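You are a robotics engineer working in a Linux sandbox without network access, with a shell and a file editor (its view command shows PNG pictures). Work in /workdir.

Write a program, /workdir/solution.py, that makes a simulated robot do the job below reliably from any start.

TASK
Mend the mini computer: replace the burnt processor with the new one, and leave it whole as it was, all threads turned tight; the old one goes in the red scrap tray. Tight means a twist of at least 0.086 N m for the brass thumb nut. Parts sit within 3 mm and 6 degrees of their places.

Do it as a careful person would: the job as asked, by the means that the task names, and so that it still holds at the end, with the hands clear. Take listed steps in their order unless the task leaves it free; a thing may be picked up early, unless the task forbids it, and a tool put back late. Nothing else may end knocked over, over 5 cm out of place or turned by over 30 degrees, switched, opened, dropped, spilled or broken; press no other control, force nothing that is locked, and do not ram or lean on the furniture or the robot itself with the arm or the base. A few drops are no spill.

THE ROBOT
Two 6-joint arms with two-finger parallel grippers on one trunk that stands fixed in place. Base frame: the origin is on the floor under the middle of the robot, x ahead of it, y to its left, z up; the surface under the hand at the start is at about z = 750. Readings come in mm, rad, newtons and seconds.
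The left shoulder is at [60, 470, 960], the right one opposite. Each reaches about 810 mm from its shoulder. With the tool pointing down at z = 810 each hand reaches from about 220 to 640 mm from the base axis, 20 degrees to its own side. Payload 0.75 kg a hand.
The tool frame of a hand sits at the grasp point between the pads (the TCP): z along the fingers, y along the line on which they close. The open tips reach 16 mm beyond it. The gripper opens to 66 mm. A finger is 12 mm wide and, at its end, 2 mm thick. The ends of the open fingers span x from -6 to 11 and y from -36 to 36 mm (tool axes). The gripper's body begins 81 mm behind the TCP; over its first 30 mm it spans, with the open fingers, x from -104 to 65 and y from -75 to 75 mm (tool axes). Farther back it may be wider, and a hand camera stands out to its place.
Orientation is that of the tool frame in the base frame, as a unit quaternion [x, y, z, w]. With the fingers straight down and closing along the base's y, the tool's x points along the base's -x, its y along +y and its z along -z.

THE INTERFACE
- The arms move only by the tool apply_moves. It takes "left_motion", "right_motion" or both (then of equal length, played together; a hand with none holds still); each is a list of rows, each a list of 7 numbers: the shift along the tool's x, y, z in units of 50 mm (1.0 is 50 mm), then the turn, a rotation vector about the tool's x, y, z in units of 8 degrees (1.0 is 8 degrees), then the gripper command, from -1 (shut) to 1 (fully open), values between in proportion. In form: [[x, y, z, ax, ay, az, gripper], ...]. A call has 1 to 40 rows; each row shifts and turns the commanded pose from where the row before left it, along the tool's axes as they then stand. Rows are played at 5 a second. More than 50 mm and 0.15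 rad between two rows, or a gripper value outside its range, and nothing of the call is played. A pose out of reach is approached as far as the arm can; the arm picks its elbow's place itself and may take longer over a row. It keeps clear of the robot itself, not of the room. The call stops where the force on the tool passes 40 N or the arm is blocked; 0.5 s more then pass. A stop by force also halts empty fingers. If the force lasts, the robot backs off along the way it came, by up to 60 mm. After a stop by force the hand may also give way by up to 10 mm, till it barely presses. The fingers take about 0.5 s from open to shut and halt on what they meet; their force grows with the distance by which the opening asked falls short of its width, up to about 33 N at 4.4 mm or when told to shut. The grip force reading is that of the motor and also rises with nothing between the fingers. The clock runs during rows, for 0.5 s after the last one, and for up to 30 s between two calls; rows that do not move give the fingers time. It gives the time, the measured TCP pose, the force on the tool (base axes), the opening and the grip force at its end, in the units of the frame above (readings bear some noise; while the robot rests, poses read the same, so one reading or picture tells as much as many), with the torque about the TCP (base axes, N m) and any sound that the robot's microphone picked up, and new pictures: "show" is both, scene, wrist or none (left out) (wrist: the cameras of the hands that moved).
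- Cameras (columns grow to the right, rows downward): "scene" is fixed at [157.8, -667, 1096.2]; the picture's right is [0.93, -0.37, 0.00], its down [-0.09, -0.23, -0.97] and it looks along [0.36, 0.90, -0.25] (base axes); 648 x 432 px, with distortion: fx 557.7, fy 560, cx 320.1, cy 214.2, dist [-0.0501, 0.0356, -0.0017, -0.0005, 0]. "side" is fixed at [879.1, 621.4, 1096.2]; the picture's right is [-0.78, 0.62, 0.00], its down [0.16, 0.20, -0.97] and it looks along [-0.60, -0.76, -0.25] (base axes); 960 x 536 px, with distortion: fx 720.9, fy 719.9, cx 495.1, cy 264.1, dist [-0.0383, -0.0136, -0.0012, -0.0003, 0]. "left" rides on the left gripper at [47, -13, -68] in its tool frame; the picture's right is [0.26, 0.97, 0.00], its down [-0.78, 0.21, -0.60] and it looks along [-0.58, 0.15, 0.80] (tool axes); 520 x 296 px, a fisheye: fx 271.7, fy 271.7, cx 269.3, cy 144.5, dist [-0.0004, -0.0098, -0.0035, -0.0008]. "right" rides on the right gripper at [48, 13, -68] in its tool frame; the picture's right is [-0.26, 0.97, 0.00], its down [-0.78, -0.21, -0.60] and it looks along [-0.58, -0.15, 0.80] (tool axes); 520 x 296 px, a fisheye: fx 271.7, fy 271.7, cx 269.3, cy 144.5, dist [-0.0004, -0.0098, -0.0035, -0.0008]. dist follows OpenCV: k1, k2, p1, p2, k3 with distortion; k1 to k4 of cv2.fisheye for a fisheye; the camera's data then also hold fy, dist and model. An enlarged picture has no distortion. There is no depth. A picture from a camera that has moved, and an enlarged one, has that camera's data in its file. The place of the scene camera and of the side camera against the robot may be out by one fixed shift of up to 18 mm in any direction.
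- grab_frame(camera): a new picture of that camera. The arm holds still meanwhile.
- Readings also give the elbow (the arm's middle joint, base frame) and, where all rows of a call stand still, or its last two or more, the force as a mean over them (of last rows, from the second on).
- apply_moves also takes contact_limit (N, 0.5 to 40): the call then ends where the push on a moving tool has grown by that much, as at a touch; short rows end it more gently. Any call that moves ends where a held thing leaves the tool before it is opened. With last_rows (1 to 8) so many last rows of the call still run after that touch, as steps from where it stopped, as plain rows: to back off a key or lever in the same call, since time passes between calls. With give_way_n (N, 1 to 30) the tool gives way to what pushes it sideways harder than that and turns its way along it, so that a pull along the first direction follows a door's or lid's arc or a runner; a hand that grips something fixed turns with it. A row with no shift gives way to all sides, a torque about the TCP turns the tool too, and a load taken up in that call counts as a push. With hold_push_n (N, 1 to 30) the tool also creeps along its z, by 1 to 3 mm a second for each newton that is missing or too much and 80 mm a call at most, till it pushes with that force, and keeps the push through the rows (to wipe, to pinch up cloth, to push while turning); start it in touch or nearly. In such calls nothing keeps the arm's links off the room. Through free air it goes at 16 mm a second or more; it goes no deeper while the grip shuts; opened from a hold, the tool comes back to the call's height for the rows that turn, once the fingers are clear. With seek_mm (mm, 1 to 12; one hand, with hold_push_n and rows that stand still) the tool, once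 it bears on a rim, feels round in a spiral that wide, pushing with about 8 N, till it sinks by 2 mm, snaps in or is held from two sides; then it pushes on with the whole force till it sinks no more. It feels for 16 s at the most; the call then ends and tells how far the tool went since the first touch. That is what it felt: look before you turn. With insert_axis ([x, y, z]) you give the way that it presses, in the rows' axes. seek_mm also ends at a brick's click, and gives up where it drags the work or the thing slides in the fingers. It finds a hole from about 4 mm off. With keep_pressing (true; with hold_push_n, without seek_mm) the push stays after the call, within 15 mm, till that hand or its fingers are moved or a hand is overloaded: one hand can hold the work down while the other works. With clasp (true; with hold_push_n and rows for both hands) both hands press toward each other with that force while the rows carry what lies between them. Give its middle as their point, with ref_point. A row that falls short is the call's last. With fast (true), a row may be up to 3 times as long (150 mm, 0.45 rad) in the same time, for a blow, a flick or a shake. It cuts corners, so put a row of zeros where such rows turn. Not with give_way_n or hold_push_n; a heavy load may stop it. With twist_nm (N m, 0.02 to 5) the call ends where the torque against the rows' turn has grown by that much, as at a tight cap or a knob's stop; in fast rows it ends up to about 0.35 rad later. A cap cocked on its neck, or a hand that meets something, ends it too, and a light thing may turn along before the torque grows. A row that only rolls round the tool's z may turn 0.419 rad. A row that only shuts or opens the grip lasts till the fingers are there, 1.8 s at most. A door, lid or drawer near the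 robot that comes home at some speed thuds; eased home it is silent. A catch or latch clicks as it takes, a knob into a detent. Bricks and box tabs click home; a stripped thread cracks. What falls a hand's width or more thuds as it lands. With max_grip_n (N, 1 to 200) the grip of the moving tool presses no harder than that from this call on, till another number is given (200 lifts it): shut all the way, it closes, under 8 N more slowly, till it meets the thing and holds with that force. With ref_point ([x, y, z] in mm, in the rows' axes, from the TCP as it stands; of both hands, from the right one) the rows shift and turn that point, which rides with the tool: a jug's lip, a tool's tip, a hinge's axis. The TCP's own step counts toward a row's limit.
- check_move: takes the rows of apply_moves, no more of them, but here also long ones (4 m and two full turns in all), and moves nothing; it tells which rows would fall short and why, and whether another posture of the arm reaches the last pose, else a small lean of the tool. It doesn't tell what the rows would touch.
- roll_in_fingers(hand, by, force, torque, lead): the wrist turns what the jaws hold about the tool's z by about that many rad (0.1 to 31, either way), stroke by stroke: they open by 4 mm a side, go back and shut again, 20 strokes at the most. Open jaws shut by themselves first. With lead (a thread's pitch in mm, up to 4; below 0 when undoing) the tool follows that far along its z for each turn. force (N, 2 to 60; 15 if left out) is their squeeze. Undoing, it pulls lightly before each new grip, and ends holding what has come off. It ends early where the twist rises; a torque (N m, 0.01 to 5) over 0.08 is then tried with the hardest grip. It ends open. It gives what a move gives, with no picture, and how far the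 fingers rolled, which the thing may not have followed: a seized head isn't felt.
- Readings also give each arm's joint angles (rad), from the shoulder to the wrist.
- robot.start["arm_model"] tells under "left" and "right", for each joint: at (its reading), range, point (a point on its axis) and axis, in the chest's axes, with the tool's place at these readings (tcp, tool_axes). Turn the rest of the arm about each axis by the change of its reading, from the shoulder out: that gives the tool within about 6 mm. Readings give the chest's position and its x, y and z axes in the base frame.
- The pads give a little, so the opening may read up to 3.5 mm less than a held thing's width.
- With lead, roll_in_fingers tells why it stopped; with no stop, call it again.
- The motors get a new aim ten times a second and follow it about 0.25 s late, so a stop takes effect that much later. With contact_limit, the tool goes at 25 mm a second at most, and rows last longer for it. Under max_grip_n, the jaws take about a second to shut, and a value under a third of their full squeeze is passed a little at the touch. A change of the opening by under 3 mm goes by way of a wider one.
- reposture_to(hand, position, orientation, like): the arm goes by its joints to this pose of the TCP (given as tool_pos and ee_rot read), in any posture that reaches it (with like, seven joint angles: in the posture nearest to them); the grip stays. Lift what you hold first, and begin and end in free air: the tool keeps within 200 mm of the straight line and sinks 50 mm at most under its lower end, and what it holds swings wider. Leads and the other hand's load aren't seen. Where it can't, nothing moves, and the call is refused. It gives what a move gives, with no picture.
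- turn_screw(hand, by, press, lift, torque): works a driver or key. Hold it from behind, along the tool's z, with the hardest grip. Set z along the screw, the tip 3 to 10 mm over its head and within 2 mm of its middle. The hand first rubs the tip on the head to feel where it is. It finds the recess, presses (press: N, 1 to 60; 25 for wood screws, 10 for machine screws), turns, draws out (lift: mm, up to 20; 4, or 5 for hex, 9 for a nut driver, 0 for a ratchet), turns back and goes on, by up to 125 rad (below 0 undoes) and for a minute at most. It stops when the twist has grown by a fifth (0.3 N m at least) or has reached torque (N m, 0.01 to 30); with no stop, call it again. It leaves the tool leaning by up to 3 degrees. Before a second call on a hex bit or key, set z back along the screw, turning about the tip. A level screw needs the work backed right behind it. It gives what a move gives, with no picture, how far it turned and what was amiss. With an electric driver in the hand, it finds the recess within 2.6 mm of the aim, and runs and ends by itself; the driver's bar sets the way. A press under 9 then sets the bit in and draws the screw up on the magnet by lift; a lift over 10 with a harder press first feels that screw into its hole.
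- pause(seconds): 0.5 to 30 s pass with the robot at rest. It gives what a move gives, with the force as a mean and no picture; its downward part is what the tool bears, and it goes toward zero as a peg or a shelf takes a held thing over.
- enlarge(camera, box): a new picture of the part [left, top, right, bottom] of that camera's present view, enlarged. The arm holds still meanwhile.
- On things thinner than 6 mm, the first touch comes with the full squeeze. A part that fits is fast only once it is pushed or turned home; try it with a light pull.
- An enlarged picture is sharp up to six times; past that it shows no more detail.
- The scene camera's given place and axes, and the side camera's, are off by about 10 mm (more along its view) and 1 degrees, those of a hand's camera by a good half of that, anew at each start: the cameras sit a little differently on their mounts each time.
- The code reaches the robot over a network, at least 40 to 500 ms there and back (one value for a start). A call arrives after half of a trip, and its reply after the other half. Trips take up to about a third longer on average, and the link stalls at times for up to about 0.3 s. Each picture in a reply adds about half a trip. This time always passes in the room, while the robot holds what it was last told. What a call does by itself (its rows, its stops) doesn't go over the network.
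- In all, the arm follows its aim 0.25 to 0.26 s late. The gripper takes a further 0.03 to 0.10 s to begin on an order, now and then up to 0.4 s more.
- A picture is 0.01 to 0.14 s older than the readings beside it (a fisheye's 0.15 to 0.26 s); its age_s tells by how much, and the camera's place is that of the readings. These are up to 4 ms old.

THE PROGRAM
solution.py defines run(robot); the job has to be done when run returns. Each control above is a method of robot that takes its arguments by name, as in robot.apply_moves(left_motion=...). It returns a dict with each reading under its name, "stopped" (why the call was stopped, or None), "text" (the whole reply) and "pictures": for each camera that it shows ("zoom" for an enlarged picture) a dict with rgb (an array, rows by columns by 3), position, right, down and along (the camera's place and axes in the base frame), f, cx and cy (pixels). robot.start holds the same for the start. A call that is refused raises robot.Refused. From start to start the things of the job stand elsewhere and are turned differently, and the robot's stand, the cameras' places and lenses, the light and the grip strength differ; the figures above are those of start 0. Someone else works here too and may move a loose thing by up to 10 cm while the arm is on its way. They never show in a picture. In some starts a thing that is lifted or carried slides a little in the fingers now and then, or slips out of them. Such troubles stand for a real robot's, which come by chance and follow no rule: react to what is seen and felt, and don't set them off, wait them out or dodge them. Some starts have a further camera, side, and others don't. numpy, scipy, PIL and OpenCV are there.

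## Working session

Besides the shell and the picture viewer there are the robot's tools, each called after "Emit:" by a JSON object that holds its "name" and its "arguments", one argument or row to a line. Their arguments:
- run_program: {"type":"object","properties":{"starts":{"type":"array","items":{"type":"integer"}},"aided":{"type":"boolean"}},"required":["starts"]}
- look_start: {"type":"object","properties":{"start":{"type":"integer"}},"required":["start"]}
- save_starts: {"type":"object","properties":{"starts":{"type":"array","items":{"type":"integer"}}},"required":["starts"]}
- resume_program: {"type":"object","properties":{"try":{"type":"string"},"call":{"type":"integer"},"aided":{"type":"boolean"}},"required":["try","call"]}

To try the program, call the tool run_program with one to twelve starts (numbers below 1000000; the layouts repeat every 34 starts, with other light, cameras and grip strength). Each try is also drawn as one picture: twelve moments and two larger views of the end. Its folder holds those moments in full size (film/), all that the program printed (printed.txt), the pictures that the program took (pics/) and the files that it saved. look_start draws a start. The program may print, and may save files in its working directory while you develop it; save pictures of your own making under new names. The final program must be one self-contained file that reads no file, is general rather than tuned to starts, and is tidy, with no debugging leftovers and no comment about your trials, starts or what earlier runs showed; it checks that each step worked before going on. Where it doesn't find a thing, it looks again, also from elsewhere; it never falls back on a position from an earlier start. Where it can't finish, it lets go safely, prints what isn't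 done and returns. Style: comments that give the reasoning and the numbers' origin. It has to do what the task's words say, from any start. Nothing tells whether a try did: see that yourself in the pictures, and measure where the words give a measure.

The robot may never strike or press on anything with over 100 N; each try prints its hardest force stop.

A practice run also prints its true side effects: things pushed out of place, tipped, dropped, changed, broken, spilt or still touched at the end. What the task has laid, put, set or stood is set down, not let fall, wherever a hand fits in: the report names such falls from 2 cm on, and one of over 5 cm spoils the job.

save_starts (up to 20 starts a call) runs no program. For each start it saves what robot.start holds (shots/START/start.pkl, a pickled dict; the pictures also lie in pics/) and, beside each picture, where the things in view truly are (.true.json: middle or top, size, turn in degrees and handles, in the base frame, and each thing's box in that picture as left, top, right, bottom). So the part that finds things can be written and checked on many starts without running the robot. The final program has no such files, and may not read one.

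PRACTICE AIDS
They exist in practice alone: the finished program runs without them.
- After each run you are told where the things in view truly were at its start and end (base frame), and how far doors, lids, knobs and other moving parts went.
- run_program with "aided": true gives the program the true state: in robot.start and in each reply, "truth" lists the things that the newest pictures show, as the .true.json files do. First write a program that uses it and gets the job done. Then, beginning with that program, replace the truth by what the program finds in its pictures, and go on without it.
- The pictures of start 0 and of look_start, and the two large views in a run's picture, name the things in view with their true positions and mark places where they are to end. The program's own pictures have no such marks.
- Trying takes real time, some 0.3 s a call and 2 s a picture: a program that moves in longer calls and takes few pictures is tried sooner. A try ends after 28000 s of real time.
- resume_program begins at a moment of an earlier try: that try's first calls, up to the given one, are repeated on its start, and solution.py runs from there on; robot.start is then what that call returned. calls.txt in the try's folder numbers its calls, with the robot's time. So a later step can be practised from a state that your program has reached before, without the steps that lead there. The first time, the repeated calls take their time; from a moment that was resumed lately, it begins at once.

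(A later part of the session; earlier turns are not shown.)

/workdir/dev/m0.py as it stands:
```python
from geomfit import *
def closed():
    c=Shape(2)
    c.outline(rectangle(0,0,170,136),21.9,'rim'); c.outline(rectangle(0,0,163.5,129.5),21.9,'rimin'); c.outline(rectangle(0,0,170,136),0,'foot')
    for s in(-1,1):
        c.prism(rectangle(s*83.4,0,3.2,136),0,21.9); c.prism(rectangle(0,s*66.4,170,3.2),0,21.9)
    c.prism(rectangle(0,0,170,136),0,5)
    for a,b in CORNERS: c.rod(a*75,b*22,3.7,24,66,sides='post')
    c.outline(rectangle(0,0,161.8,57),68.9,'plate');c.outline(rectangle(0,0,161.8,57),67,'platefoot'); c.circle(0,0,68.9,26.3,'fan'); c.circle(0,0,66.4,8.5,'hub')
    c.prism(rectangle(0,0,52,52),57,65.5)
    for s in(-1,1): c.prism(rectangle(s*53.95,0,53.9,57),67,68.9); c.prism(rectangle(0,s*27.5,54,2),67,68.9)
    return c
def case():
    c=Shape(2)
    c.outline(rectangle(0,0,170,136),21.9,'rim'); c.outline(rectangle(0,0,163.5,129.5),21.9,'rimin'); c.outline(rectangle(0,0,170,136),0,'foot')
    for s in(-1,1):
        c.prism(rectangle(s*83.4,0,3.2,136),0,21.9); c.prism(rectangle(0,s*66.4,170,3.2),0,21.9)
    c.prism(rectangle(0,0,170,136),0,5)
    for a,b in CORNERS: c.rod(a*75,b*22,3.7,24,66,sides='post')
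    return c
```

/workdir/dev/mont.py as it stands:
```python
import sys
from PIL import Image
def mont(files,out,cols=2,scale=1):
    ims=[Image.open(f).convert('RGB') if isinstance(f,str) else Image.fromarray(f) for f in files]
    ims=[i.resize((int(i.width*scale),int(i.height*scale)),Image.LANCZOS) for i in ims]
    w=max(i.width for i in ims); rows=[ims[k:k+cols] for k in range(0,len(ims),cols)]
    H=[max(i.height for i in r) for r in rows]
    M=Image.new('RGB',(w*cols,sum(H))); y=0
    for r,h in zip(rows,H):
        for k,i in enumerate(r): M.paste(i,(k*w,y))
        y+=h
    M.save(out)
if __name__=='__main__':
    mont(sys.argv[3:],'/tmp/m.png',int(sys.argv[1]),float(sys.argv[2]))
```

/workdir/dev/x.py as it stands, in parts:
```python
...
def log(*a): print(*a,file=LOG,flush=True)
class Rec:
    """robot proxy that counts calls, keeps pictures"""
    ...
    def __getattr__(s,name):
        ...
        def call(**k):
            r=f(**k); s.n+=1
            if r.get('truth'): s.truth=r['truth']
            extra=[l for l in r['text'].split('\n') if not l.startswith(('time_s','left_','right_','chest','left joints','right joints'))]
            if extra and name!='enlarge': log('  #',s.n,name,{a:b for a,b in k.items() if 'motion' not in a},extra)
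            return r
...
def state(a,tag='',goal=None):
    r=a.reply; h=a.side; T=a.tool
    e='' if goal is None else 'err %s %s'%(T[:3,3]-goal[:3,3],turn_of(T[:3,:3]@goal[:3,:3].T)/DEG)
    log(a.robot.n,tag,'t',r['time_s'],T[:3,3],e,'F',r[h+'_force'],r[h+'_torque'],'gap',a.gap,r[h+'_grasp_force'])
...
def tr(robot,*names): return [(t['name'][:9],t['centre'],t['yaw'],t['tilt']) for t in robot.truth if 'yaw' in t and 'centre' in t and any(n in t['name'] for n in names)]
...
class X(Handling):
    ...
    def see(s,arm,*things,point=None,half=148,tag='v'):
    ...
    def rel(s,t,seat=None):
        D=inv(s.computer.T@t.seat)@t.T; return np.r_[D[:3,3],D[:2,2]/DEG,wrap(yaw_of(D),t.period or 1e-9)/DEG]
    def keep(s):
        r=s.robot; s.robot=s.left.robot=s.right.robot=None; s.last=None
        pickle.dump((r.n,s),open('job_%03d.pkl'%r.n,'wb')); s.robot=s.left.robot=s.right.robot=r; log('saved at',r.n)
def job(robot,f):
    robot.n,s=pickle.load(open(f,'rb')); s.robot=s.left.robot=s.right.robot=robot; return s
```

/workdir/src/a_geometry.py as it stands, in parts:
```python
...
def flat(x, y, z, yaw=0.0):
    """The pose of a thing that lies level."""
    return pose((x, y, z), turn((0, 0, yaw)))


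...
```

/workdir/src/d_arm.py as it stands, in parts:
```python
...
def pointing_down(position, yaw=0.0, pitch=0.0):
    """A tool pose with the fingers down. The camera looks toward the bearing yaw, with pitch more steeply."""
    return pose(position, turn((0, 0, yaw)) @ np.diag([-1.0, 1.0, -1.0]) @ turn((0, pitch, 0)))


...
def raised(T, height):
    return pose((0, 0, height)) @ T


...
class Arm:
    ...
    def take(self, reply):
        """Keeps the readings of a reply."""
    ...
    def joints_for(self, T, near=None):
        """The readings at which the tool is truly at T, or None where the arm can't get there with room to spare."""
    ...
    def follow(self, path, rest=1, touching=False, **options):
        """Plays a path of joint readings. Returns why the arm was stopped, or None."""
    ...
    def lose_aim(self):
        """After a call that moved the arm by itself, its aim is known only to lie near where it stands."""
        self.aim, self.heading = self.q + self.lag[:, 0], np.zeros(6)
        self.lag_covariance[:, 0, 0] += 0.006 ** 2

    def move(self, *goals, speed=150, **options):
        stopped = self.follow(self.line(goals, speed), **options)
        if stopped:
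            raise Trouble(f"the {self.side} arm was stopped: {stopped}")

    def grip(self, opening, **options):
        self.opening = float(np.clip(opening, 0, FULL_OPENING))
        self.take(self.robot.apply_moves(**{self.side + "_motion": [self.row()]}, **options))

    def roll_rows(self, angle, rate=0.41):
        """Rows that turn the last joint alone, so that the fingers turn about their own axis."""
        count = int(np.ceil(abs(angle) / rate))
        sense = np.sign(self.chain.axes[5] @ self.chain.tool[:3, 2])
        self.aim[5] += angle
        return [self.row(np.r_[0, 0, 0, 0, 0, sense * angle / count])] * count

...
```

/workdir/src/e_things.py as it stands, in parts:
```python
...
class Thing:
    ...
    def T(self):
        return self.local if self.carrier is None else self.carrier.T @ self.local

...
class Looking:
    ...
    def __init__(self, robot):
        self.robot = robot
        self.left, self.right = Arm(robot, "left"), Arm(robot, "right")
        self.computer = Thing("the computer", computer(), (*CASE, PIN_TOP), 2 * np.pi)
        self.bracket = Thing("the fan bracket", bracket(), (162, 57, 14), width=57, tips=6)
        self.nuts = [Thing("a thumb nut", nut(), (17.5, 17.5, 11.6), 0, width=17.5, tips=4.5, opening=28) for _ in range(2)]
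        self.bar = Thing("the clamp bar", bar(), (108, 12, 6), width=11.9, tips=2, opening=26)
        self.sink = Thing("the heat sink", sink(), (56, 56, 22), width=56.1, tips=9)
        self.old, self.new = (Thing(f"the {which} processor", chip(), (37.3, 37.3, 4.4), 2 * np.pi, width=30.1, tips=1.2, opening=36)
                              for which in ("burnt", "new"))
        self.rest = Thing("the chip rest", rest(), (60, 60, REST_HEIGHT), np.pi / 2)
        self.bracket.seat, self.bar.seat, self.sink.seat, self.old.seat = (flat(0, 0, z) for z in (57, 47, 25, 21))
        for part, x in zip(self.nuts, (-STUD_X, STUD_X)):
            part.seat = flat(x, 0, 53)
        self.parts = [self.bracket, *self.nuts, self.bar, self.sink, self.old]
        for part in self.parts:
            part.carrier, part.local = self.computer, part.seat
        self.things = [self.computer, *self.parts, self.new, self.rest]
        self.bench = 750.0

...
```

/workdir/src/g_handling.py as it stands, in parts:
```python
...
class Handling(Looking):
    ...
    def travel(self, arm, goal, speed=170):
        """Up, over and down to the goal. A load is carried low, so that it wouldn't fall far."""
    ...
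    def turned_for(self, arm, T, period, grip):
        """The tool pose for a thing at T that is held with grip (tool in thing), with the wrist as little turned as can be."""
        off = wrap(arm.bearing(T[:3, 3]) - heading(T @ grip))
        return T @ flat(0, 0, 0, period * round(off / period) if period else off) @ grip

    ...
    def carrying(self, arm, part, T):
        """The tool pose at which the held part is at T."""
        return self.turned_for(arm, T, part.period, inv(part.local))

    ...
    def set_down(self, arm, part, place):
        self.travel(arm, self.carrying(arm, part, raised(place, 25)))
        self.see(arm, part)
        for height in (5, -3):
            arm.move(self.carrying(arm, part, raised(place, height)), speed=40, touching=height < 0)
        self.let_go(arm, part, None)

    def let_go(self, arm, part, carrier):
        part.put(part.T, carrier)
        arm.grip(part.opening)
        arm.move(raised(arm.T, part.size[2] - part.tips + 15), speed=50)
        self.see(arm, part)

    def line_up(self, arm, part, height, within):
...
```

Emit:
{"name": "resume_program", "arguments": {
  "try": "016_start13",
  "call": 268,
  "aided": true
}}

```text
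start 13: the program crashed; ended at 432 s after 23 calls; force stops 1, the hardest at 40 N; side effects: mc burnt is still touched; picture: runs/017_start13/film.png
truly, at the start (base frame, mm): opened mini computer middle [374.0, 102.0, 787.0], turned -87.0 degrees; new processor middle [400.0, 277.0, 764.0], turned -118.0 degrees; finned heat sink middle [374.0, 102.0, 786.0], turned -87.0 degrees; blue clamp bar middle [374.0, 102.0, 800.0], turned -87.0 degrees; fan bracket middle [374.0, 102.0, 814.0], turned -87.0 degrees; red scrap tray top [378.0, -58.0, 754.0], turned -179.0 degrees; red scrap tray middle [378.0, -58.0, 761.0], turned -179.0 degrees; chip rest middle [400.0, 277.0, 756.0], turned -118.0 degrees; kitchen scale tare button middle [584.0, -190.0, 769.0], slid to -0.0 (shut 0.0, open 2.0); microfibre cloth middle [613.0, 138.0, 753.0]; kitchen scale middle [670.0, -135.0, 759.0], turned -90.0 degrees
truly, at the end (base frame, mm): opened mini computer middle [375.0, 100.0, 787.0], turned -89.0 degrees; new processor middle [400.0, 277.0, 764.0], turned -118.0 degrees; finned heat sink middle [340.0, 438.0, 761.0], turned 0.0 degrees; blue clamp bar middle [441.0, 443.0, 753.0], turned 1.0 degrees; brass thumb nut middle [283.0, 333.0, 756.0], turned 147.0 degrees; brass thumb nut middle [280.0, 382.0, 756.0], turned -119.0 degrees; burnt processor middle [374.0, 100.0, 773.0], turned -89.0 degrees; red scrap tray top [378.0, -58.0, 754.0], turned -179.0 degrees; red scrap tray middle [378.0, -58.0, 761.0], turned -179.0 degrees; chip rest middle [400.0, 277.0, 756.0], turned -118.0 degrees; microfibre cloth middle [613.0, 138.0, 753.0]; kitchen scale tare button middle [584.0, -190.0, 769.0], slid to -0.0 (shut 0.0, open 2.0);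 kitchen scale middle [670.0, -135.0, 759.0], turned -90.0 degrees; steel screw dish middle [750.0, 200.0, 765.0], turned -90.0 degrees; laptop bottom cover middle [610.0, 443.0, 752.0], turned -95.0 degrees
truly, parts that move: kitchen scale tare button slides from 0 (shut) to 2 (open) mm: -0 at the start, -0 to -0 on the way, -0 at the end
Traceback (most recent call last):
  File "solution.py", line 9, in run
    J.take(L,old); log(J.rel(old))
    ~~~~~~^^^^^^^
  File "/workdir/src/g_handling.py", line 99, in take
    raise Trouble(f"the fingers didn't close on {part.name}")
v.Trouble: the fingers didn't close on the burnt processor
```

```bash
cd /workdir; cat runs/017_start13/log.txt | cut -c1-260; python dev/mont.py 5 0.6 runs/017_start13/*_v.png
```

```text
  # 269 apply_moves {} ['stops so far: 1, the hardest at 40 N']
  # 270 apply_moves {} ['stops so far: 1, the hardest at 40 N']
271 see the computer 0.84 740 [-0.89  0.12 -0.96] [-0.27  0.57  0.08] sd [0.04 0.03 0.06]
271 see the heat sink 0.91 572 [ 0.25  0.19 -0.06] [ 0.28 -0.57 -0.09] sd [0.07 0.06 0.09]
  # 272 apply_moves {} ['stops so far: 1, the hardest at 40 N']
273 see the computer 0.85 660 [ 0.79 -0.5   0.27] [ 0.09 -0.05 -0.06] sd [0.05 0.03 0.05]
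273 see the heat sink 0.90 572 [-0.06  0.06  0.05] [0.   0.16 0.11] sd [0.06 0.05 0.07]
  # 274 apply_moves {} ['stops so far: 1, the hardest at 40 N']
down [ 0.41 -1.29  2.22  0.    0.01  0.  ]
  # 275 apply_moves {} ['stops so far: 1, the hardest at 40 N']
gap 55.2
276 see the heat sink 0.89 571 [-0.27  0.    0.13] [-0.01 -0.03  0.06] sd [0.05 0.04 0.05] in tool [ -1.95   0.07 -22.18   0.11  -0.41   0.1 ]
  # 277 apply_moves {} ['stops so far: 1, the hardest at 40 N']
277 up t 411.5 [378.63  91.8  806.35]  F [1.2, -1.7, -8.5] [-0.29, -0.17, 0.0] gap 55.2 32.8
278 see the computer 0.92 463 [-0.    0.01  0.11] [ 0.32 -0.44  0.01] sd [0.08 0.03 0.06]
278 see the heat sink 0.89 576 [ 0.03 -0.   -0.02] [-0.02 -0.04 -0.  ] sd [0.05 0.04 0.05] in tool [ -1.92   0.06 -22.21   0.09  -0.45   0.1 ]
[ 0.02 -0.48 11.77  0.2   0.13  0.02]
  # 279 apply_moves {} ['stops so far: 1, the hardest at 40 N']
280 see the heat sink 0.89 566 [-0.21 -0.02 -4.  ] [-0.06  0.54  0.  ] sd [0.06 0.04 0.06] in tool [ -2.1    0.05 -26.21   0.03   0.09   0.1 ]
  # 281 apply_moves {} ['stops so far: 1, the hardest at 40 N']
  # 282 apply_moves {} ['stops so far: 1, the hardest at 40 N']
  # 283 apply_moves {} ['stops so far: 1, the hardest at 40 N']
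  # 284 apply_moves {} ['stops so far: 1, the hardest at 40 N']
285 see the heat sink 0.93 576 [ 0.59 -0.17  0.86] [-0.04 -0.42  0.05] sd [0.07 0.05 0.08]
  # 286 apply_moves {} ['stops so far: 1, the hardest at 40 N']
287 see the computer 0.82 774 [-0.13  0.55  0.16] [ 0.06 -0.01  0.09] sd [0.04 0.03 0.05]
287 see the burnt processor 0.87 261 [ 0.27 -0.06  0.2 ] [-0.28 -0.28 -0.04] sd [0.11 0.05 0.26]
  # 288 apply_moves {} ['stops so far: 1, the hardest at 40 N']
289 see the computer 0.87 726 [ 0.19 -0.52  0.09] [-0.05 -0.02 -0.04] sd [0.04 0.02 0.05]
289 see the burnt processor 0.86 258 [ 0.07 -0.01  0.02] [-0.11 -0.12  0.03] sd [0.11 0.05 0.24]
  # 290 apply_moves {} ['stops so far: 1, the hardest at 40 N']
down [ 0.23  0.24 -2.67 -0.   -0.    0.  ]
  # 291 apply_moves {} ['stops so far: 1, the hardest at 40 N']
gap 0.2
```

```bash
cd /workdir; sed -i "s/'chest','left joints'/'stops so far','chest','left joints'/" dev/x.py; sed -i 's/width=30.1, tips=1.2, opening=36/width=37.4, tips=0, opening=42/' src/e_things.py
cat > solution.py <<'E'
import sys; sys.path.insert(0,'/workdir/dev')
from x import *
def run(robot):
    robot=Rec(robot); J=job(robot,'/workdir/runs/016_start13/job_267.pkl'); robot.n=291; L=J.left; C=J.computer; old=J.old
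    L.take(robot.start); L.lose_aim(); old.local=old.seat; L.opening=0
    for c in (J.old,J.new): c.width,c.tips,c.opening=37.4,0,42
    L.move(raised(L.T,30))
    J.take(L,old); log(J.rel(old))
    for h in (5,15):
        g=raised(L.T,h); L.move(g,speed=20); state(L,'up',g); J.see(L,C,old); log(J.rel(old),tr(robot,'proc','mini'))
    J.keep()
    J.set_down(L,old,flat(315,232,748.5,-45*DEG))
    old.seat,J.new.seat=None,old.seat; J.new.tips=-1.5
    J.take(L,J.new); J.keep()
    J.travel(L,J.carrying(L,J.new,raised(C.T@J.new.seat,20))); J.see(L,C,J.new)
    J.line_up(L,J.new,6,.7); J.keep()
    for h in (2,-3):
        g=J.carrying(L,J.new,raised(C.T@J.new.seat,h)); L.move(g,speed=15,touching=True); state(L,'down',g); J.see(L,C,J.new); log(J.rel(J.new))
    J.let_go(L,J.new,C); log(J.rel(J.new),tr(robot,'proc','mini')); J.keep()
E
```

```text
(no output)
```

Emit:
{"name": "resume_program", "arguments": {
  "try": "017_start13",
  "call": 291,
  "aided": true
}}

```text
start 13: the program ran to its end; ended at 496 s after 63 calls; force stops 1, the hardest at 40 N; side effects: none; picture: runs/018_start13/film.png
truly, at the start (base frame, mm): opened mini computer middle [374.0, 102.0, 787.0], turned -87.0 degrees; new processor middle [400.0, 277.0, 764.0], turned -118.0 degrees; finned heat sink middle [374.0, 102.0, 786.0], turned -87.0 degrees; blue clamp bar middle [374.0, 102.0, 800.0], turned -87.0 degrees; fan bracket middle [374.0, 102.0, 814.0], turned -87.0 degrees; red scrap tray top [378.0, -58.0, 754.0], turned -179.0 degrees; red scrap tray middle [378.0, -58.0, 761.0], turned -179.0 degrees; chip rest middle [400.0, 277.0, 756.0], turned -118.0 degrees; kitchen scale tare button middle [584.0, -190.0, 769.0], slid to -0.0 (shut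 0.0, open 2.0); microfibre cloth middle [613.0, 138.0, 753.0]; kitchen scale middle [670.0, -135.0, 759.0], turned -90.0 degrees
truly, at the end (base frame, mm): opened mini computer middle [374.0, 100.0, 787.0], turned -89.0 degrees; new processor middle [374.0, 100.0, 773.0], turned -89.0 degrees; finned heat sink middle [339.0, 438.0, 761.0], turned 1.0 degrees; blue clamp bar middle [441.0, 443.0, 753.0], turned 1.0 degrees; brass thumb nut middle [283.0, 333.0, 756.0], turned 147.0 degrees; brass thumb nut middle [280.0, 382.0, 756.0], turned -119.0 degrees; burnt processor middle [310.0, 234.0, 752.0], turned -45.0 degrees; red scrap tray top [378.0, -58.0, 754.0], turned -179.0 degrees; red scrap tray middle [378.0, -58.0, 761.0], turned -179.0 degrees; chip rest middle [400.0, 277.0, 756.0], turned -118.0 degrees; microfibre cloth middle [613.0, 138.0, 753.0]; kitchen scale tare button middle [584.0, -190.0, 769.0], slid to -0.0 (shut 0.0, open 2.0); kitchen scale middle [670.0, -135.0, 759.0], turned -90.0 degrees; laptop bottom cover middle [610.0, 443.0, 752.0], turned -95.0 degrees
truly, parts that move: kitchen scale tare button slides from 0 (shut) to 2 (open) mm: -0 at the start, -0 to -0 on the way, -0 at the end
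```

```bash
cd /workdir; cat runs/018_start13/log.txt | cut -c1-260; python dev/mont.py 5 0.6 runs/018_start13/*_v.png
```

```text
294 see the computer 0.83 827 [ 0.1  -0.77 -0.23] [0.2  0.06 0.23] sd [0.04 0.02 0.06]
294 see the burnt processor 0.86 280 [ 0.03 -0.27  0.09] [-0.25 -0.34  0.06] sd [0.1  0.05 0.27]
296 see the computer 0.89 754 [-0.96  0.05 -0.91] [-0.08  0.12 -0.12] sd [0.04 0.02 0.05]
296 see the burnt processor 0.88 273 [ 0.04 -0.05  0.02] [ 0.09 -0.13  0.1 ] sd [0.1  0.04 0.22]
298 see the computer 0.90 748 [0.69 0.29 0.55] [-0.08 -0.11 -0.06] sd [0.04 0.02 0.05]
298 see the burnt processor 0.88 280 [-0.01 -0.02  0.06] [-0.04  0.    0.  ] sd [0.11 0.04 0.22]
300 see the computer 0.90 770 [-0.66 -0.39 -0.24] [-0.04  0.1   0.07] sd [0.04 0.02 0.05]
300 see the burnt processor 0.87 280 [-0.01 -0.03  0.02] [-0.2   0.   -0.06] sd [0.11 0.05 0.23]
302 see the computer 0.90 763 [ 0.17 -0.   -0.03] [-0.02 -0.04  0.05] sd [0.04 0.02 0.05]
302 see the burnt processor 0.89 275 [ 0.06  0.01 -0.09] [ 0.08 -0.03  0.13] sd [0.1  0.04 0.22]
304 see the computer 0.91 763 [-0.25  0.03 -0.02] [-0.02  0.02 -0.05] sd [0.04 0.02 0.05]
304 see the burnt processor 0.89 276 [-0.01 -0.    0.01] [ 0.08  0.02 -0.02] sd [0.11 0.05 0.22]
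down [-0.52 -1.08 -0.52  0.   -0.    0.  ]
gap 36.3
307 see the burnt processor 0.88 229 [1.08 1.19 0.53] [ 0.45 -0.8   0.01] sd [0.12 0.05 0.24] in tool [ -2.31  -0.   -16.     0.09  -0.58  -0.08]
[ 1.15  0.83  0.65 -1.27 -0.22  0.23]
308 up t 449.2 [379.95  90.59 790.51] err [ 0.36 -0.95  0.72] [-0.15  0.    0.11] F [4.7, -6.3, -6.0] [0.23, 0.1, -0.05] gap 36.3 33.6
309 see the computer 0.91 426 [-0.05  0.46  0.03] [ 0.08 -0.02  0.02] sd [0.05 0.03 0.05]
309 see the burnt processor 0.77 243 [-0.13  0.06  0.14] [-0.09  0.13  0.2 ] sd [0.12 0.05 0.23] in tool [ -2.44   0.06 -15.86   0.    -0.45   0.12]
[ 2.06  0.8   6.47 -1.27 -0.04  0.52] [('opened mi', [374.0, 100.0, 787.0], -89.0, 0), ('new proce', [400.0, 277.0, 764.0], -118.0, 0), ('burnt pro', [375.0, 98.0, 780.0], -89.0, 1)]
310 up t 451.6 [380.2   90.25 806.88] err [ 0.25 -0.34  1.37] [-0.22 -0.18 -0.19] F [2.6, -2.5, -7.3] [-0.2, -0.29, -0.04] gap 36.3 33.3
311 see the computer 0.91 495 [0.74 0.8  0.9 ] [ 0.14 -0.14  0.  ] sd [0.04 0.03 0.06]
311 see the burnt processor 0.73 243 [-0.04 -0.01  0.09] [-0.45 -0.07 -0.05] sd [0.13 0.05 0.24] in tool [ -2.48   0.04 -15.78  -0.45  -0.52   0.07]
[ 1.75  0.37 22.01 -1.42  0.37  0.27] [('opened mi', [374.0, 100.0, 787.0], -89.0, 0), ('new proce', [400.0, 277.0, 764.0], -118.0, 0), ('burnt pro', [375.0, 98.0, 795.0], -89.0, 1)]
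saved at 311
313 see the burnt processor 0.84 242 [-0.26 -0.04  0.44] [-0.24  0.79 -0.23] sd [0.12 0.05 0.22] in tool [ -2.75   0.01 -15.34  -0.68   0.27  -0.17]
318 see the burnt processor 0.87 280 [ 0.86 -0.29 -0.65] [0.01 0.06 0.05] sd [0.1  0.05 0.24]
320 see the new processor 0.89 280 [-0.46 -0.46 -0.1 ] [-0.04  0.09 -0.58] sd [0.11 0.05 0.25]
322 see the new processor 0.89 280 [0.6  0.24 0.43] [-0.04  0.51  0.37] sd [0.11 0.05 0.22]
324 see the new processor 0.89 280 [ 0.24 -0.32 -0.51] [-0.06  0.19  0.15] sd [0.1  0.04 0.21]
326 see the new processor 0.88 280 [-0.22  0.33 -0.01] [ 0.07  0.07 -0.05] sd [0.1  0.04 0.21]
328 see the new processor 0.89 280 [-0.76 -0.54 -0.37] [-0.12  0.03  0.19] sd [0.1  0.05 0.22]
330 see the new processor 0.88 280 [0.33 0.6  0.55] [ 0.02 -0.04 -0.01] sd [0.1  0.05 0.21]
down [-1.08  1.38 -0.16 -0.01  0.    0.01]
gap 36.4
333 see the new processor 0.85 243 [ 0.36  2.02 -0.26] [ 0.05 -0.11 -0.25] sd [0.11 0.05 0.22] in tool [ -3.27  -0.14 -14.93  -0.45  -0.21   0.28]
saved at 333
335 see the computer 0.92 459 [-0.51 -1.09 -0.81] [-0.22  0.08  0.04] sd [0.04 0.03 0.06]
335 see the new processor 0.76 244 [ 0.23  0.16 -0.62] [-0.12 -1.14 -0.08] sd [0.12 0.05 0.23] in tool [ -3.04   0.02 -15.55  -0.56  -1.35   0.2 ]
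337 see the computer 0.92 424 [0.43 0.18 0.55] [ 0.13  0.   -0.1 ] sd [0.05 0.03 0.06]
337 see the new processor 0.83 244 [ 0.05 -0.02 -0.03] [-0.12 -0.13 -0.03] sd [0.11 0.05 0.22] in tool [ -2.99   0.   -15.58  -0.68  -1.48   0.17]
  line up 0.90 [ 0.47 -0.65  5.37 -0.38  0.34 -0.21]
339 see the computer 0.91 423 [0.08 0.29 0.15] [ 0.06 -0.    0.04] sd [0.04 0.03 0.06]
339 see the new processor 0.80 244 [-0.12  0.02  0.19] [0.11 0.2  0.01] sd [0.11 0.05 0.23] in tool [ -3.11   0.02 -15.39  -0.57  -1.28   0.18]
  line up 1.53 [ 1.33  0.47  6.53  0.13 -0.1  -0.3 ]
341 see the computer 0.92 425 [ 0.04 -0.8  -0.4 ] [-0.1  -0.01 -0.07] sd [0.04 0.03 0.06]
341 see the new processor 0.78 244 [ 0.03  0.01 -0.05] [ 0.13 -0.03  0.03] sd [0.12 0.05 0.23] in tool [ -3.08   0.03 -15.44  -0.44  -1.32   0.21]
  line up 1.75 [ 1.66  0.28  6.34 -0.06 -0.15  0.17]
343 see the computer 0.92 421 [-0.39  0.54 -0.31] [0.02 0.01 0.13] sd [0.05 0.03 0.06]
343 see the new processor 0.82 244 [ 0.19  0.05 -0.24] [ 0.63 -0.24  0.05] sd [0.11 0.05 0.22] in tool [ -2.88   0.07 -15.68   0.19  -1.56   0.27]
  line up 1.63 [ 0.27 -1.49  4.36 -0.21 -0.41 -0.31]
345 see the computer 0.92 425 [0.29 0.34 0.11] [-0.16  0.18 -0.04] sd [0.05 0.03 0.06]
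345 see the new processor 0.81 244 [-0.    0.    0.01] [0.21 0.11 0.04] sd [0.11 0.05 0.22] in tool [ -2.89   0.07 -15.68   0.39  -1.45   0.32]
  line up 0.85 [-0.43  0.67  5.84 -0.32 -0.36  0.11]
347 see the computer 0.91 428 [-0.03 -0.62  0.06] [ 0.15 -0.18 -0.04] sd [0.04 0.03 0.06]
347 see the new processor 0.81 244 [-0.15 -0.09  0.2 ] [-1.29 -0.06 -0.18] sd [0.11 0.05 0.23] in tool [ -3.04  -0.02 -15.48  -0.9   -1.51   0.12]
  line up 0.87 [ 0.77 -0.26  6.29 -0.03  1.22 -0.14]
saved at 347
348 down t 490.2 [378.38  90.22 786.51] err [-0.23 -0.58  0.71] [ 0.    0.36 -0.18] F [9.5, -11.3, -5.7] [0.28, 0.29, 0.06] gap 36.4 33.1
349 see the computer 0.92 415 [ 0.15 -0.38 -0.31] [-0.03  0.02 -0.03] sd [0.05 0.03 0.06]
349 see the new processor 0.84 242 [ 0.1  -0.02 -0.08] [ 0.24  0.06 -0.16] sd [0.11 0.05 0.22] in tool [ -2.94  -0.03 -15.56  -0.66  -1.46  -0.04]
[ 0.52  0.03  2.94  0.04  0.08 -0.31]
350 down t 492.1 [378.09  91.05 784.22] err [-0.25  0.29  3.65] [-0.04 -0.1  -0.1 ] F [-2.0, 3.9, 9.7] [0.18, 0.45, 0.03] gap 36.4 33.2
351 see the computer 0.91 434 [-0.07  0.13  0.05] [0.01 0.03 0.02] sd [0.05 0.03 0.06]
351 see the new processor 0.89 221 [-0.03  0.04  0.03] [0.45 0.07 0.17] sd [0.11 0.05 0.23] in tool [ -2.97   0.01 -15.53  -0.21  -1.38   0.14]
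[-0.26 -0.31  0.62  0.   -0.54  0.05]
354 see the computer 0.87 813 [-0.22  0.15 -0.21] [ 0.01 -0.12  0.12] sd [0.04 0.02 0.05]
354 see the new processor 0.87 280 [-0.   -0.01 -0.3 ] [-0.83 -0.15 -0.07] sd [0.1  0.05 0.25]
[-0.26 -0.32  0.31 -0.15  0.29 -0.02] [('opened mi', [374.0, 100.0, 787.0], -89.0, 0), ('new proce', [374.0, 100.0, 773.0], -89.0, 0)]
saved at 354
```

```bash
cd /workdir
cat > solution.py <<'E'
import sys; sys.path.insert(0,'/workdir/dev')
from x import *
def ins(J,L,p,clear,rest=0,n=2):
    C=J.computer; robot=J.robot
    J.travel(L,J.carrying(L,p,raised(C.T@p.seat,clear+12))); J.see(L,C,p)
    J.line_up(L,p,clear+3,1.2); J.keep()
    for h in (clear-2,(clear+rest)/2,rest-3):
        g=J.carrying(L,p,raised(C.T@p.seat,h)); L.move(g,speed=15,touching=True); state(L,'down',g); J.see(L,C,p); log(J.rel(p))
def run(robot):
    robot=Rec(robot); J=job(robot,'/workdir/runs/018_start13/job_354.pkl'); L=J.left; C=J.computer; L.take(robot.start)
    for p,clear in((J.sink,7),(J.bar,18.5)):
        J.take(L,p); ins(J,L,p,clear); J.let_go(L,p,C); log(J.rel(p),tr(robot,'sink','bar','mini'))
    p=J.nuts[0]; J.take(L,p); ins(J,L,p,12.5,4.2); J.keep()
E
```

```text
(no output)
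```

Emit:
{"name": "resume_program", "arguments": {
  "try": "018_start13",
  "call": 354,
  "aided": true
}}

```text
start 13: the program ran to its end; ended at 579 s after 73 calls; force stops 0; side effects: mc nut0 is still touched; picture: runs/019_start13/film.png
truly, at the start (base frame, mm): opened mini computer middle [374.0, 102.0, 787.0], turned -87.0 degrees; new processor middle [400.0, 277.0, 764.0], turned -118.0 degrees; finned heat sink middle [374.0, 102.0, 786.0], turned -87.0 degrees; blue clamp bar middle [374.0, 102.0, 800.0], turned -87.0 degrees; fan bracket middle [374.0, 102.0, 814.0], turned -87.0 degrees; red scrap tray top [378.0, -58.0, 754.0], turned -179.0 degrees; red scrap tray middle [378.0, -58.0, 761.0], turned -179.0 degrees; chip rest middle [400.0, 277.0, 756.0], turned -118.0 degrees; kitchen scale tare button middle [584.0, -190.0, 769.0], slid to -0.0 (shut 0.0, open 2.0); microfibre cloth middle [613.0, 138.0, 753.0]; kitchen scale middle [670.0, -135.0, 759.0], turned -90.0 degrees
truly, at the end (base frame, mm): opened mini computer middle [374.0, 100.0, 787.0], turned -89.0 degrees; new processor middle [374.0, 100.0, 773.0], turned -89.0 degrees; finned heat sink middle [375.0, 100.0, 786.0], turned -89.0 degrees; blue clamp bar middle [375.0, 100.0, 800.0], turned -89.0 degrees; brass thumb nut middle [373.0, 146.0, 813.0], turned 133.0 degrees; brass thumb nut middle [280.0, 382.0, 756.0], turned -119.0 degrees; burnt processor middle [310.0, 235.0, 752.0], turned -45.0 degrees; red scrap tray top [378.0, -58.0, 754.0], turned -179.0 degrees; chip rest middle [400.0, 277.0, 756.0], turned -118.0 degrees; red scrap tray middle [378.0, -58.0, 761.0], turned -179.0 degrees; microfibre cloth middle [613.0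, 138.0, 753.0]; kitchen scale tare button middle [584.0, -190.0, 769.0], slid to -0.0 (shut 0.0, open 2.0); laptop bottom cover middle [610.0, 443.0, 752.0], turned -95.0 degrees; kitchen scale middle [670.0, -135.0, 759.0], turned -90.0 degrees
truly, parts that move: kitchen scale tare button slides from 0 (shut) to 2 (open) mm: -0 at the start, -0 to -0 on the way, -0 at the end
```

```bash
cd /workdir; cat runs/019_start13/log.txt | sed 's/ sd \[[^]]*\]//' | cut -c1-200 | grep -v "see the computer 0.[89]"; python dev/mont.py 6 0.5 runs/019_start13/*_v.png
```

```text
356 see the heat sink 0.88 557 [-0.99 -0.35  0.22] [ 0.01 -0.47  0.17]
358 see the heat sink 0.88 576 [ 0.28  0.2  -0.19] [-0.06  0.31 -0.22]
360 see the heat sink 0.86 576 [-0.48 -0.2  -0.19] [ 0.07 -0.1  -0.06]
down [ 2.22  1.65  1.84 -0.    0.   -0.01]
gap 55.2
363 see the heat sink 0.83 571 [0.03 1.85 0.48] [-0.11  0.2   0.18] in tool [ -1.    -0.06 -22.98  -0.45  -0.04  -0.57]
365 see the heat sink 0.93 571 [0.07 0.02 0.03] [ 0.12 -0.43  0.11] in tool [ -0.93  -0.04 -22.96  -0.33  -0.47  -0.45]
367 see the heat sink 0.94 571 [ 0.02  0.   -0.03] [-0.03 -0.02 -0.02] in tool [ -0.91  -0.04 -22.98  -0.36  -0.5   -0.47]
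  line up 2.19 [-0.82 -1.99  8.04 -0.03  0.51 -0.06]
369 see the heat sink 0.93 571 [-0.01 -0.02  0.  ] [-0.01  0.01 -0.  ] in tool [ -0.92  -0.06 -22.98  -0.37  -0.49  -0.47]
  line up 1.01 [ 0.03 -1.01  8.66 -0.11  0.26 -0.01]
saved at 369
370 down t 517.8 [378.93  90.91 803.66] err [ 0.28 -1.9   2.47] [-0.43 -0.07  0.13] F [-6.4, 8.2, 1.6] [0.2, 0.28, 0.03] gap 55.2 33.0
371 see the heat sink 0.93 571 [ 0.02  0.   -0.02] [-0.01 -0.02 -0.01] in tool [ -0.9   -0.06 -23.    -0.39  -0.51  -0.48]
[ 2.72  0.9   8.47 -0.61 -0.15  0.  ]
372 down t 520.0 [376.53  93.76 798.77] err [-1.54  0.35  0.08] [-0.43  0.   -0.  ] F [2.4, -2.4, 3.3] [0.27, 0.31, 0.05] gap 55.2 33.0
373 see the heat sink 0.94 566 [-0.03  0.04  0.04] [0.08 0.03 0.04] in tool [ -0.93  -0.02 -22.96  -0.31  -0.47  -0.44]
[-0.41 -1.52  3.37 -0.46 -0.1   0.01]
374 down t 522.5 [378.09  92.43 795.97] err [ 0.01 -0.75  3.58] [-0.17  0.    0.07] F [-4.1, 6.2, 3.1] [0.25, 0.29, 0.03] gap 55.2 33.2
375 see the heat sink 0.93 566 [-0. -0.  0.] [0.01 0.01 0.  ] in tool [ -0.93  -0.02 -22.96  -0.3   -0.46  -0.44]
[ 0.6  -0.27  0.29 -0.06  0.03  0.11]
378 see the heat sink 0.96 576 [ 0.02  0.17 -0.13] [ 0.4  -0.1   0.06]
[ 0.62 -0.1   0.16 -0.16 -0.37  0.17] [('opened mi', [374.0, 100.0, 787.0], -89.0, 0), ('finned he', [374.0, 100.0, 786.0], -89.0, 0), ('blue clam', [441.0, 443.0, 753.0], 1.0, 0)]
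380 see the clamp bar 0.79 217 [ 0.74 -1.67 -0.01] [0.59 0.17 0.03]
382 see the clamp bar 0.72 213 [-0.33  0.18  0.19] [ 0.79 -0.65  0.05]
384 see the clamp bar 0.78 217 [-0.37 -0.36  0.37] [ 0.67 -0.42  0.11]
386 see the clamp bar 0.70 217 [ 0.37  0.06 -0.67] [ 0.57 -0.41 -0.25]
388 see the clamp bar 0.75 218 [-0.36  0.39 -0.16] [ 0.45 -0.29 -0.05]
390 see the clamp bar 0.72 220 [ 0.59 -0.28 -0.7 ] [ 0.47 -0.15 -0.1 ]
down [ 3.47  0.1   1.27 -0.    0.01  0.  ]
gap 10.9
393 see the clamp bar 0.82 143 [ 0.52 -0.39 -0.41] [-1.1   0.9  -0.38] in tool [  1.43   0.26 -17.17  -1.18   0.3   -0.07]
395 see the clamp bar 0.69 142 [ 0.39 -0.22  1.2 ] [2.36 1.53 0.36] in tool [  1.82   0.07 -15.97   1.19   1.83   0.27]
397 see the clamp bar 0.73 139 [-1.08  0.04  0.85] [ 1.59  0.02 -0.11] in tool [  0.77   0.08 -15.08   2.78   1.86   0.14]
  line up 2.20 [-0.73  1.84 22.76 -0.53 -1.57  0.25]
399 see the clamp bar 0.77 141 [-0.3  -0.06  0.39] [ 0.68  0.21 -0.06] in tool [  0.48  -0.   -14.68   3.46   2.07   0.07]
  line up 0.64 [ 0.12 -0.49 20.65 -0.19 -0.58  0.15]
saved at 399
400 down t 551.1 [379.74  95.45 824.1 ] err [ 0.51  0.27 -1.28] [ 0.05 -0.01  0.32] F [-10.3, 11.0, 0.6] [-0.2, -0.3, 0.0] gap 10.9 33.3
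401 see the clamp bar 0.72 141 [ 0.12  0.09 -0.37] [ 0.35 -0.36 -0.03] in tool [  0.59   0.11 -15.05   3.8    1.71   0.02]
[-0.19  0.36 14.59 -0.35 -0.29  0.28]
402 down t 552.8 [379.53  95.23 817.47] err [ 0.13  0.01 -1.3 ] [-0.08  0.47  0.05] F [-9.9, 11.9, 1.1] [-0.17, -0.29, 0.07] gap 10.9 32.9
403 see the clamp bar 0.80 115 [-1.58  0.12 -0.48] [1.7  2.03 0.09] in tool [ -1.01   0.26 -15.48   5.5    3.74   0.15]
[-1.75  0.13  7.32  2.02 -1.21  0.11]
404 down t 555.3 [381.03  96.23 811.23] err [1.32 2.19 4.1 ] [0.19 0.1  0.63] F [2.2, -0.8, 16.1] [0.6, 0.15, 0.02] gap 10.9 33.4
405 see the clamp bar 0.86 115 [ 1.86 -0.17  0.73] [-0.72 -0.12 -0.41] in tool [  0.9    0.03 -14.9    4.77   3.63  -0.24]
[0.31 0.21 2.11 0.18 0.68 0.36]
408 see the clamp bar 0.87 212 [-0.23 -0.4  -0.77] [ 0.34  0.07 -0.13]
[ 0.08 -0.21  1.34  0.26  0.34  0.23] [('opened mi', [374.0, 100.0, 787.0], -89.0, 0), ('finned he', [374.0, 100.0, 786.0], -89.0, 0), ('blue clam', [374.0, 99.0, 800.0], -89.0, 0)]
410 see a thumb nut 0.86 140 [ 1.86 -1.42 -0.44] [-0.44 -0.38 -0.  ]
412 see a thumb nut 0.90 140 [-0.7   0.11  0.39] [ 0.1  -0.15  0.  ]
down [-1.29  0.5   0.01 -0.   -0.   -0.01]
gap 16.3
415 see a thumb nut 0.88 84 [ 0.19  0.34 -0.28] [-0.05 -0.09  0.  ] in tool [ -1.43   0.07 -20.5   -0.     0.1   31.03]
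417 see a thumb nut 0.82 85 [-0.11  0.07  0.17] [ 0.25  0.09 -0.  ] in tool [ -1.56   0.08 -20.33   0.21   0.26  31.03]
419 see a thumb nut 0.84 85 [-0.06 -0.03 -0.07] [-0.06  0.32 -0.  ] in tool [ -1.6    0.02 -20.39   0.07   0.55  31.03]
  line up 2.07 [ 2.05  0.29 15.08 -0.21  0.2  -0.  ]
421 see a thumb nut 0.88 84 [-0.01  0.03 -0.04] [ 0.04  0.13 -0.  ] in tool [ -1.62   0.04 -20.43   0.07   0.7   31.03]
  line up 0.83 [ 0.25  0.79 14.1  -0.14 -0.18  0.  ]
saved at 421
422 down t 575.3 [381.22 139.83 832.23] err [-0.65  0.19 -0.16] [0.19 0.14 0.03] F [-1.1, 0.8, 3.8] [0.23, 0.23, 0.01] gap 16.3 33.7
423 see a thumb nut 0.89 86 [-0.05 -0.11  0.16] [-0.54 -0.1  -0.  ] in tool [ -1.61  -0.08 -20.27  -0.43   0.45  31.03]
[ 0.15 -0.47 10.75 -0.44  0.09  0.  ]
424 down t 576.9 [380.45 138.7  830.28] err [-1.   -1.1   0.47] [-0.13  0.19 -0.15] F [-7.0, 7.1, 3.6] [0.25, 0.34, 0.01] gap 16.3 33.0
425 see a thumb nut 0.88 87 [-0.03  0.01  0.07] [-0.07 -0.03  0.  ] in tool [ -1.63  -0.09 -20.2   -0.49   0.41  31.03]
[ 0.72 -0.44  9.17 -0.32  0.24 -0.  ]
426 down t 579.0 [380.9  139.23 825.19] err [ 0.27 -0.08  2.88] [-0.02  0.25  0.25] F [0.9, -0.7, 11.7] [0.23, 0.34, 0.08] gap 16.3 34.2
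427 see a thumb nut 0.92 86 [ 0.41 -0.13 -0.51] [-0.62 -1.27  0.  ] in tool [ -1.21   0.01 -20.72  -0.75  -1.    31.04]
[ 0.48 -0.66  3.34 -0.8  -0.87 -0.  ]
saved at 427
```

```bash
cd /workdir
cat > solution.py <<'E'
import sys; sys.path.insert(0,'/workdir/dev')
from x import *
def over(J,L,p,q6,dz=0):
    T=flat(*p.T[:3,3]); g=J.turned_for(L,T,0,pointing_down((0,0,p.tips+TIP+dz)))
    q=L.joints_for(g); q[5]=L.q[5]; L.follow([q],touching=True); 
def run(robot):
    robot=Rec(robot); J=job(robot,'/workdir/runs/019_start13/job_427.pkl'); L=J.left; C=J.computer; L.take(robot.start)
    p=J.nuts[0]; p.put(p.T,C); L.grip(28); L.move(raised(L.T,2),speed=20)
    for k in range(11):
        L.run(L.roll_rows(2.7-L.q[5])+[L.row()]); state(L,'back')
        J.see(L,p); log(J.rel(p)); over(J,L,p,2.7); log('off',(inv(p.T)@L.T)[:3,3],L.q[5])
        if k>=5: J.keep()
        L.grip(0); state(L,'shut')
        s=L.run(L.roll_rows(-2.7-L.q[5])+[L.row()],twist_nm=0.06); state(L,'turned q6 %.3f'%L.q[5])
        if s: L.lose_aim(); break
        L.grip(28)
    J.keep()
    for k in range(14):
        L.run(L.roll_rows(-0.05)+[L.row()]*2); state(L,'step q6 %.3f aim %.3f'%(L.q[5],L.aim[5]))
        if k%3==2: J.see(L,C)
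E
```

```text
(no output)
```

Emit:
{"name": "resume_program", "arguments": {
  "try": "019_start13",
  "call": 427,
  "aided": true
}}

```text
start 13: the program ran to its end; ended at 733 s after 86 calls; force stops 0; side effects: none; picture: runs/020_start13/film.png
truly, at the start (base frame, mm): opened mini computer middle [374.0, 102.0, 787.0], turned -87.0 degrees; new processor middle [400.0, 277.0, 764.0], turned -118.0 degrees; finned heat sink middle [374.0, 102.0, 786.0], turned -87.0 degrees; blue clamp bar middle [374.0, 102.0, 800.0], turned -87.0 degrees; fan bracket middle [374.0, 102.0, 814.0], turned -87.0 degrees; red scrap tray top [378.0, -58.0, 754.0], turned -179.0 degrees; red scrap tray middle [378.0, -58.0, 761.0], turned -179.0 degrees; chip rest middle [400.0, 277.0, 756.0], turned -118.0 degrees; kitchen scale tare button middle [584.0, -190.0, 769.0], slid to -0.0 (shut 0.0, open 2.0); microfibre cloth middle [613.0, 138.0, 753.0]; kitchen scale middle [670.0, -135.0, 759.0], turned -90.0 degrees
truly, at the end (base frame, mm): opened mini computer middle [374.0, 104.0, 787.0], turned -90.0 degrees; new processor middle [374.0, 104.0, 773.0], turned -90.0 degrees; finned heat sink middle [374.0, 104.0, 786.0], turned -90.0 degrees; blue clamp bar middle [373.0, 104.0, 800.0], turned -90.0 degrees; brass thumb nut middle [395.0, 162.0, 772.0], turned 14.0 degrees; brass thumb nut middle [280.0, 382.0, 756.0], turned -119.0 degrees; burnt processor middle [310.0, 235.0, 752.0], turned -45.0 degrees; red scrap tray top [378.0, -58.0, 754.0], turned -179.0 degrees; chip rest middle [400.0, 277.0, 756.0], turned -118.0 degrees; red scrap tray middle [378.0, -58.0, 761.0], turned -179.0 degrees; microfibre cloth middle [613.0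, 138.0, 753.0]; kitchen scale tare button middle [584.0, -190.0, 769.0], slid to -0.0 (shut 0.0, open 2.0); laptop bottom cover middle [610.0, 443.0, 752.0], turned -95.0 degrees; kitchen scale middle [670.0, -135.0, 759.0], turned -90.0 degrees
truly, parts that move: kitchen scale tare button slides from 0 (shut) to 2 (open) mm: -0 at the start, -0 to -0 on the way, -0 at the end
```

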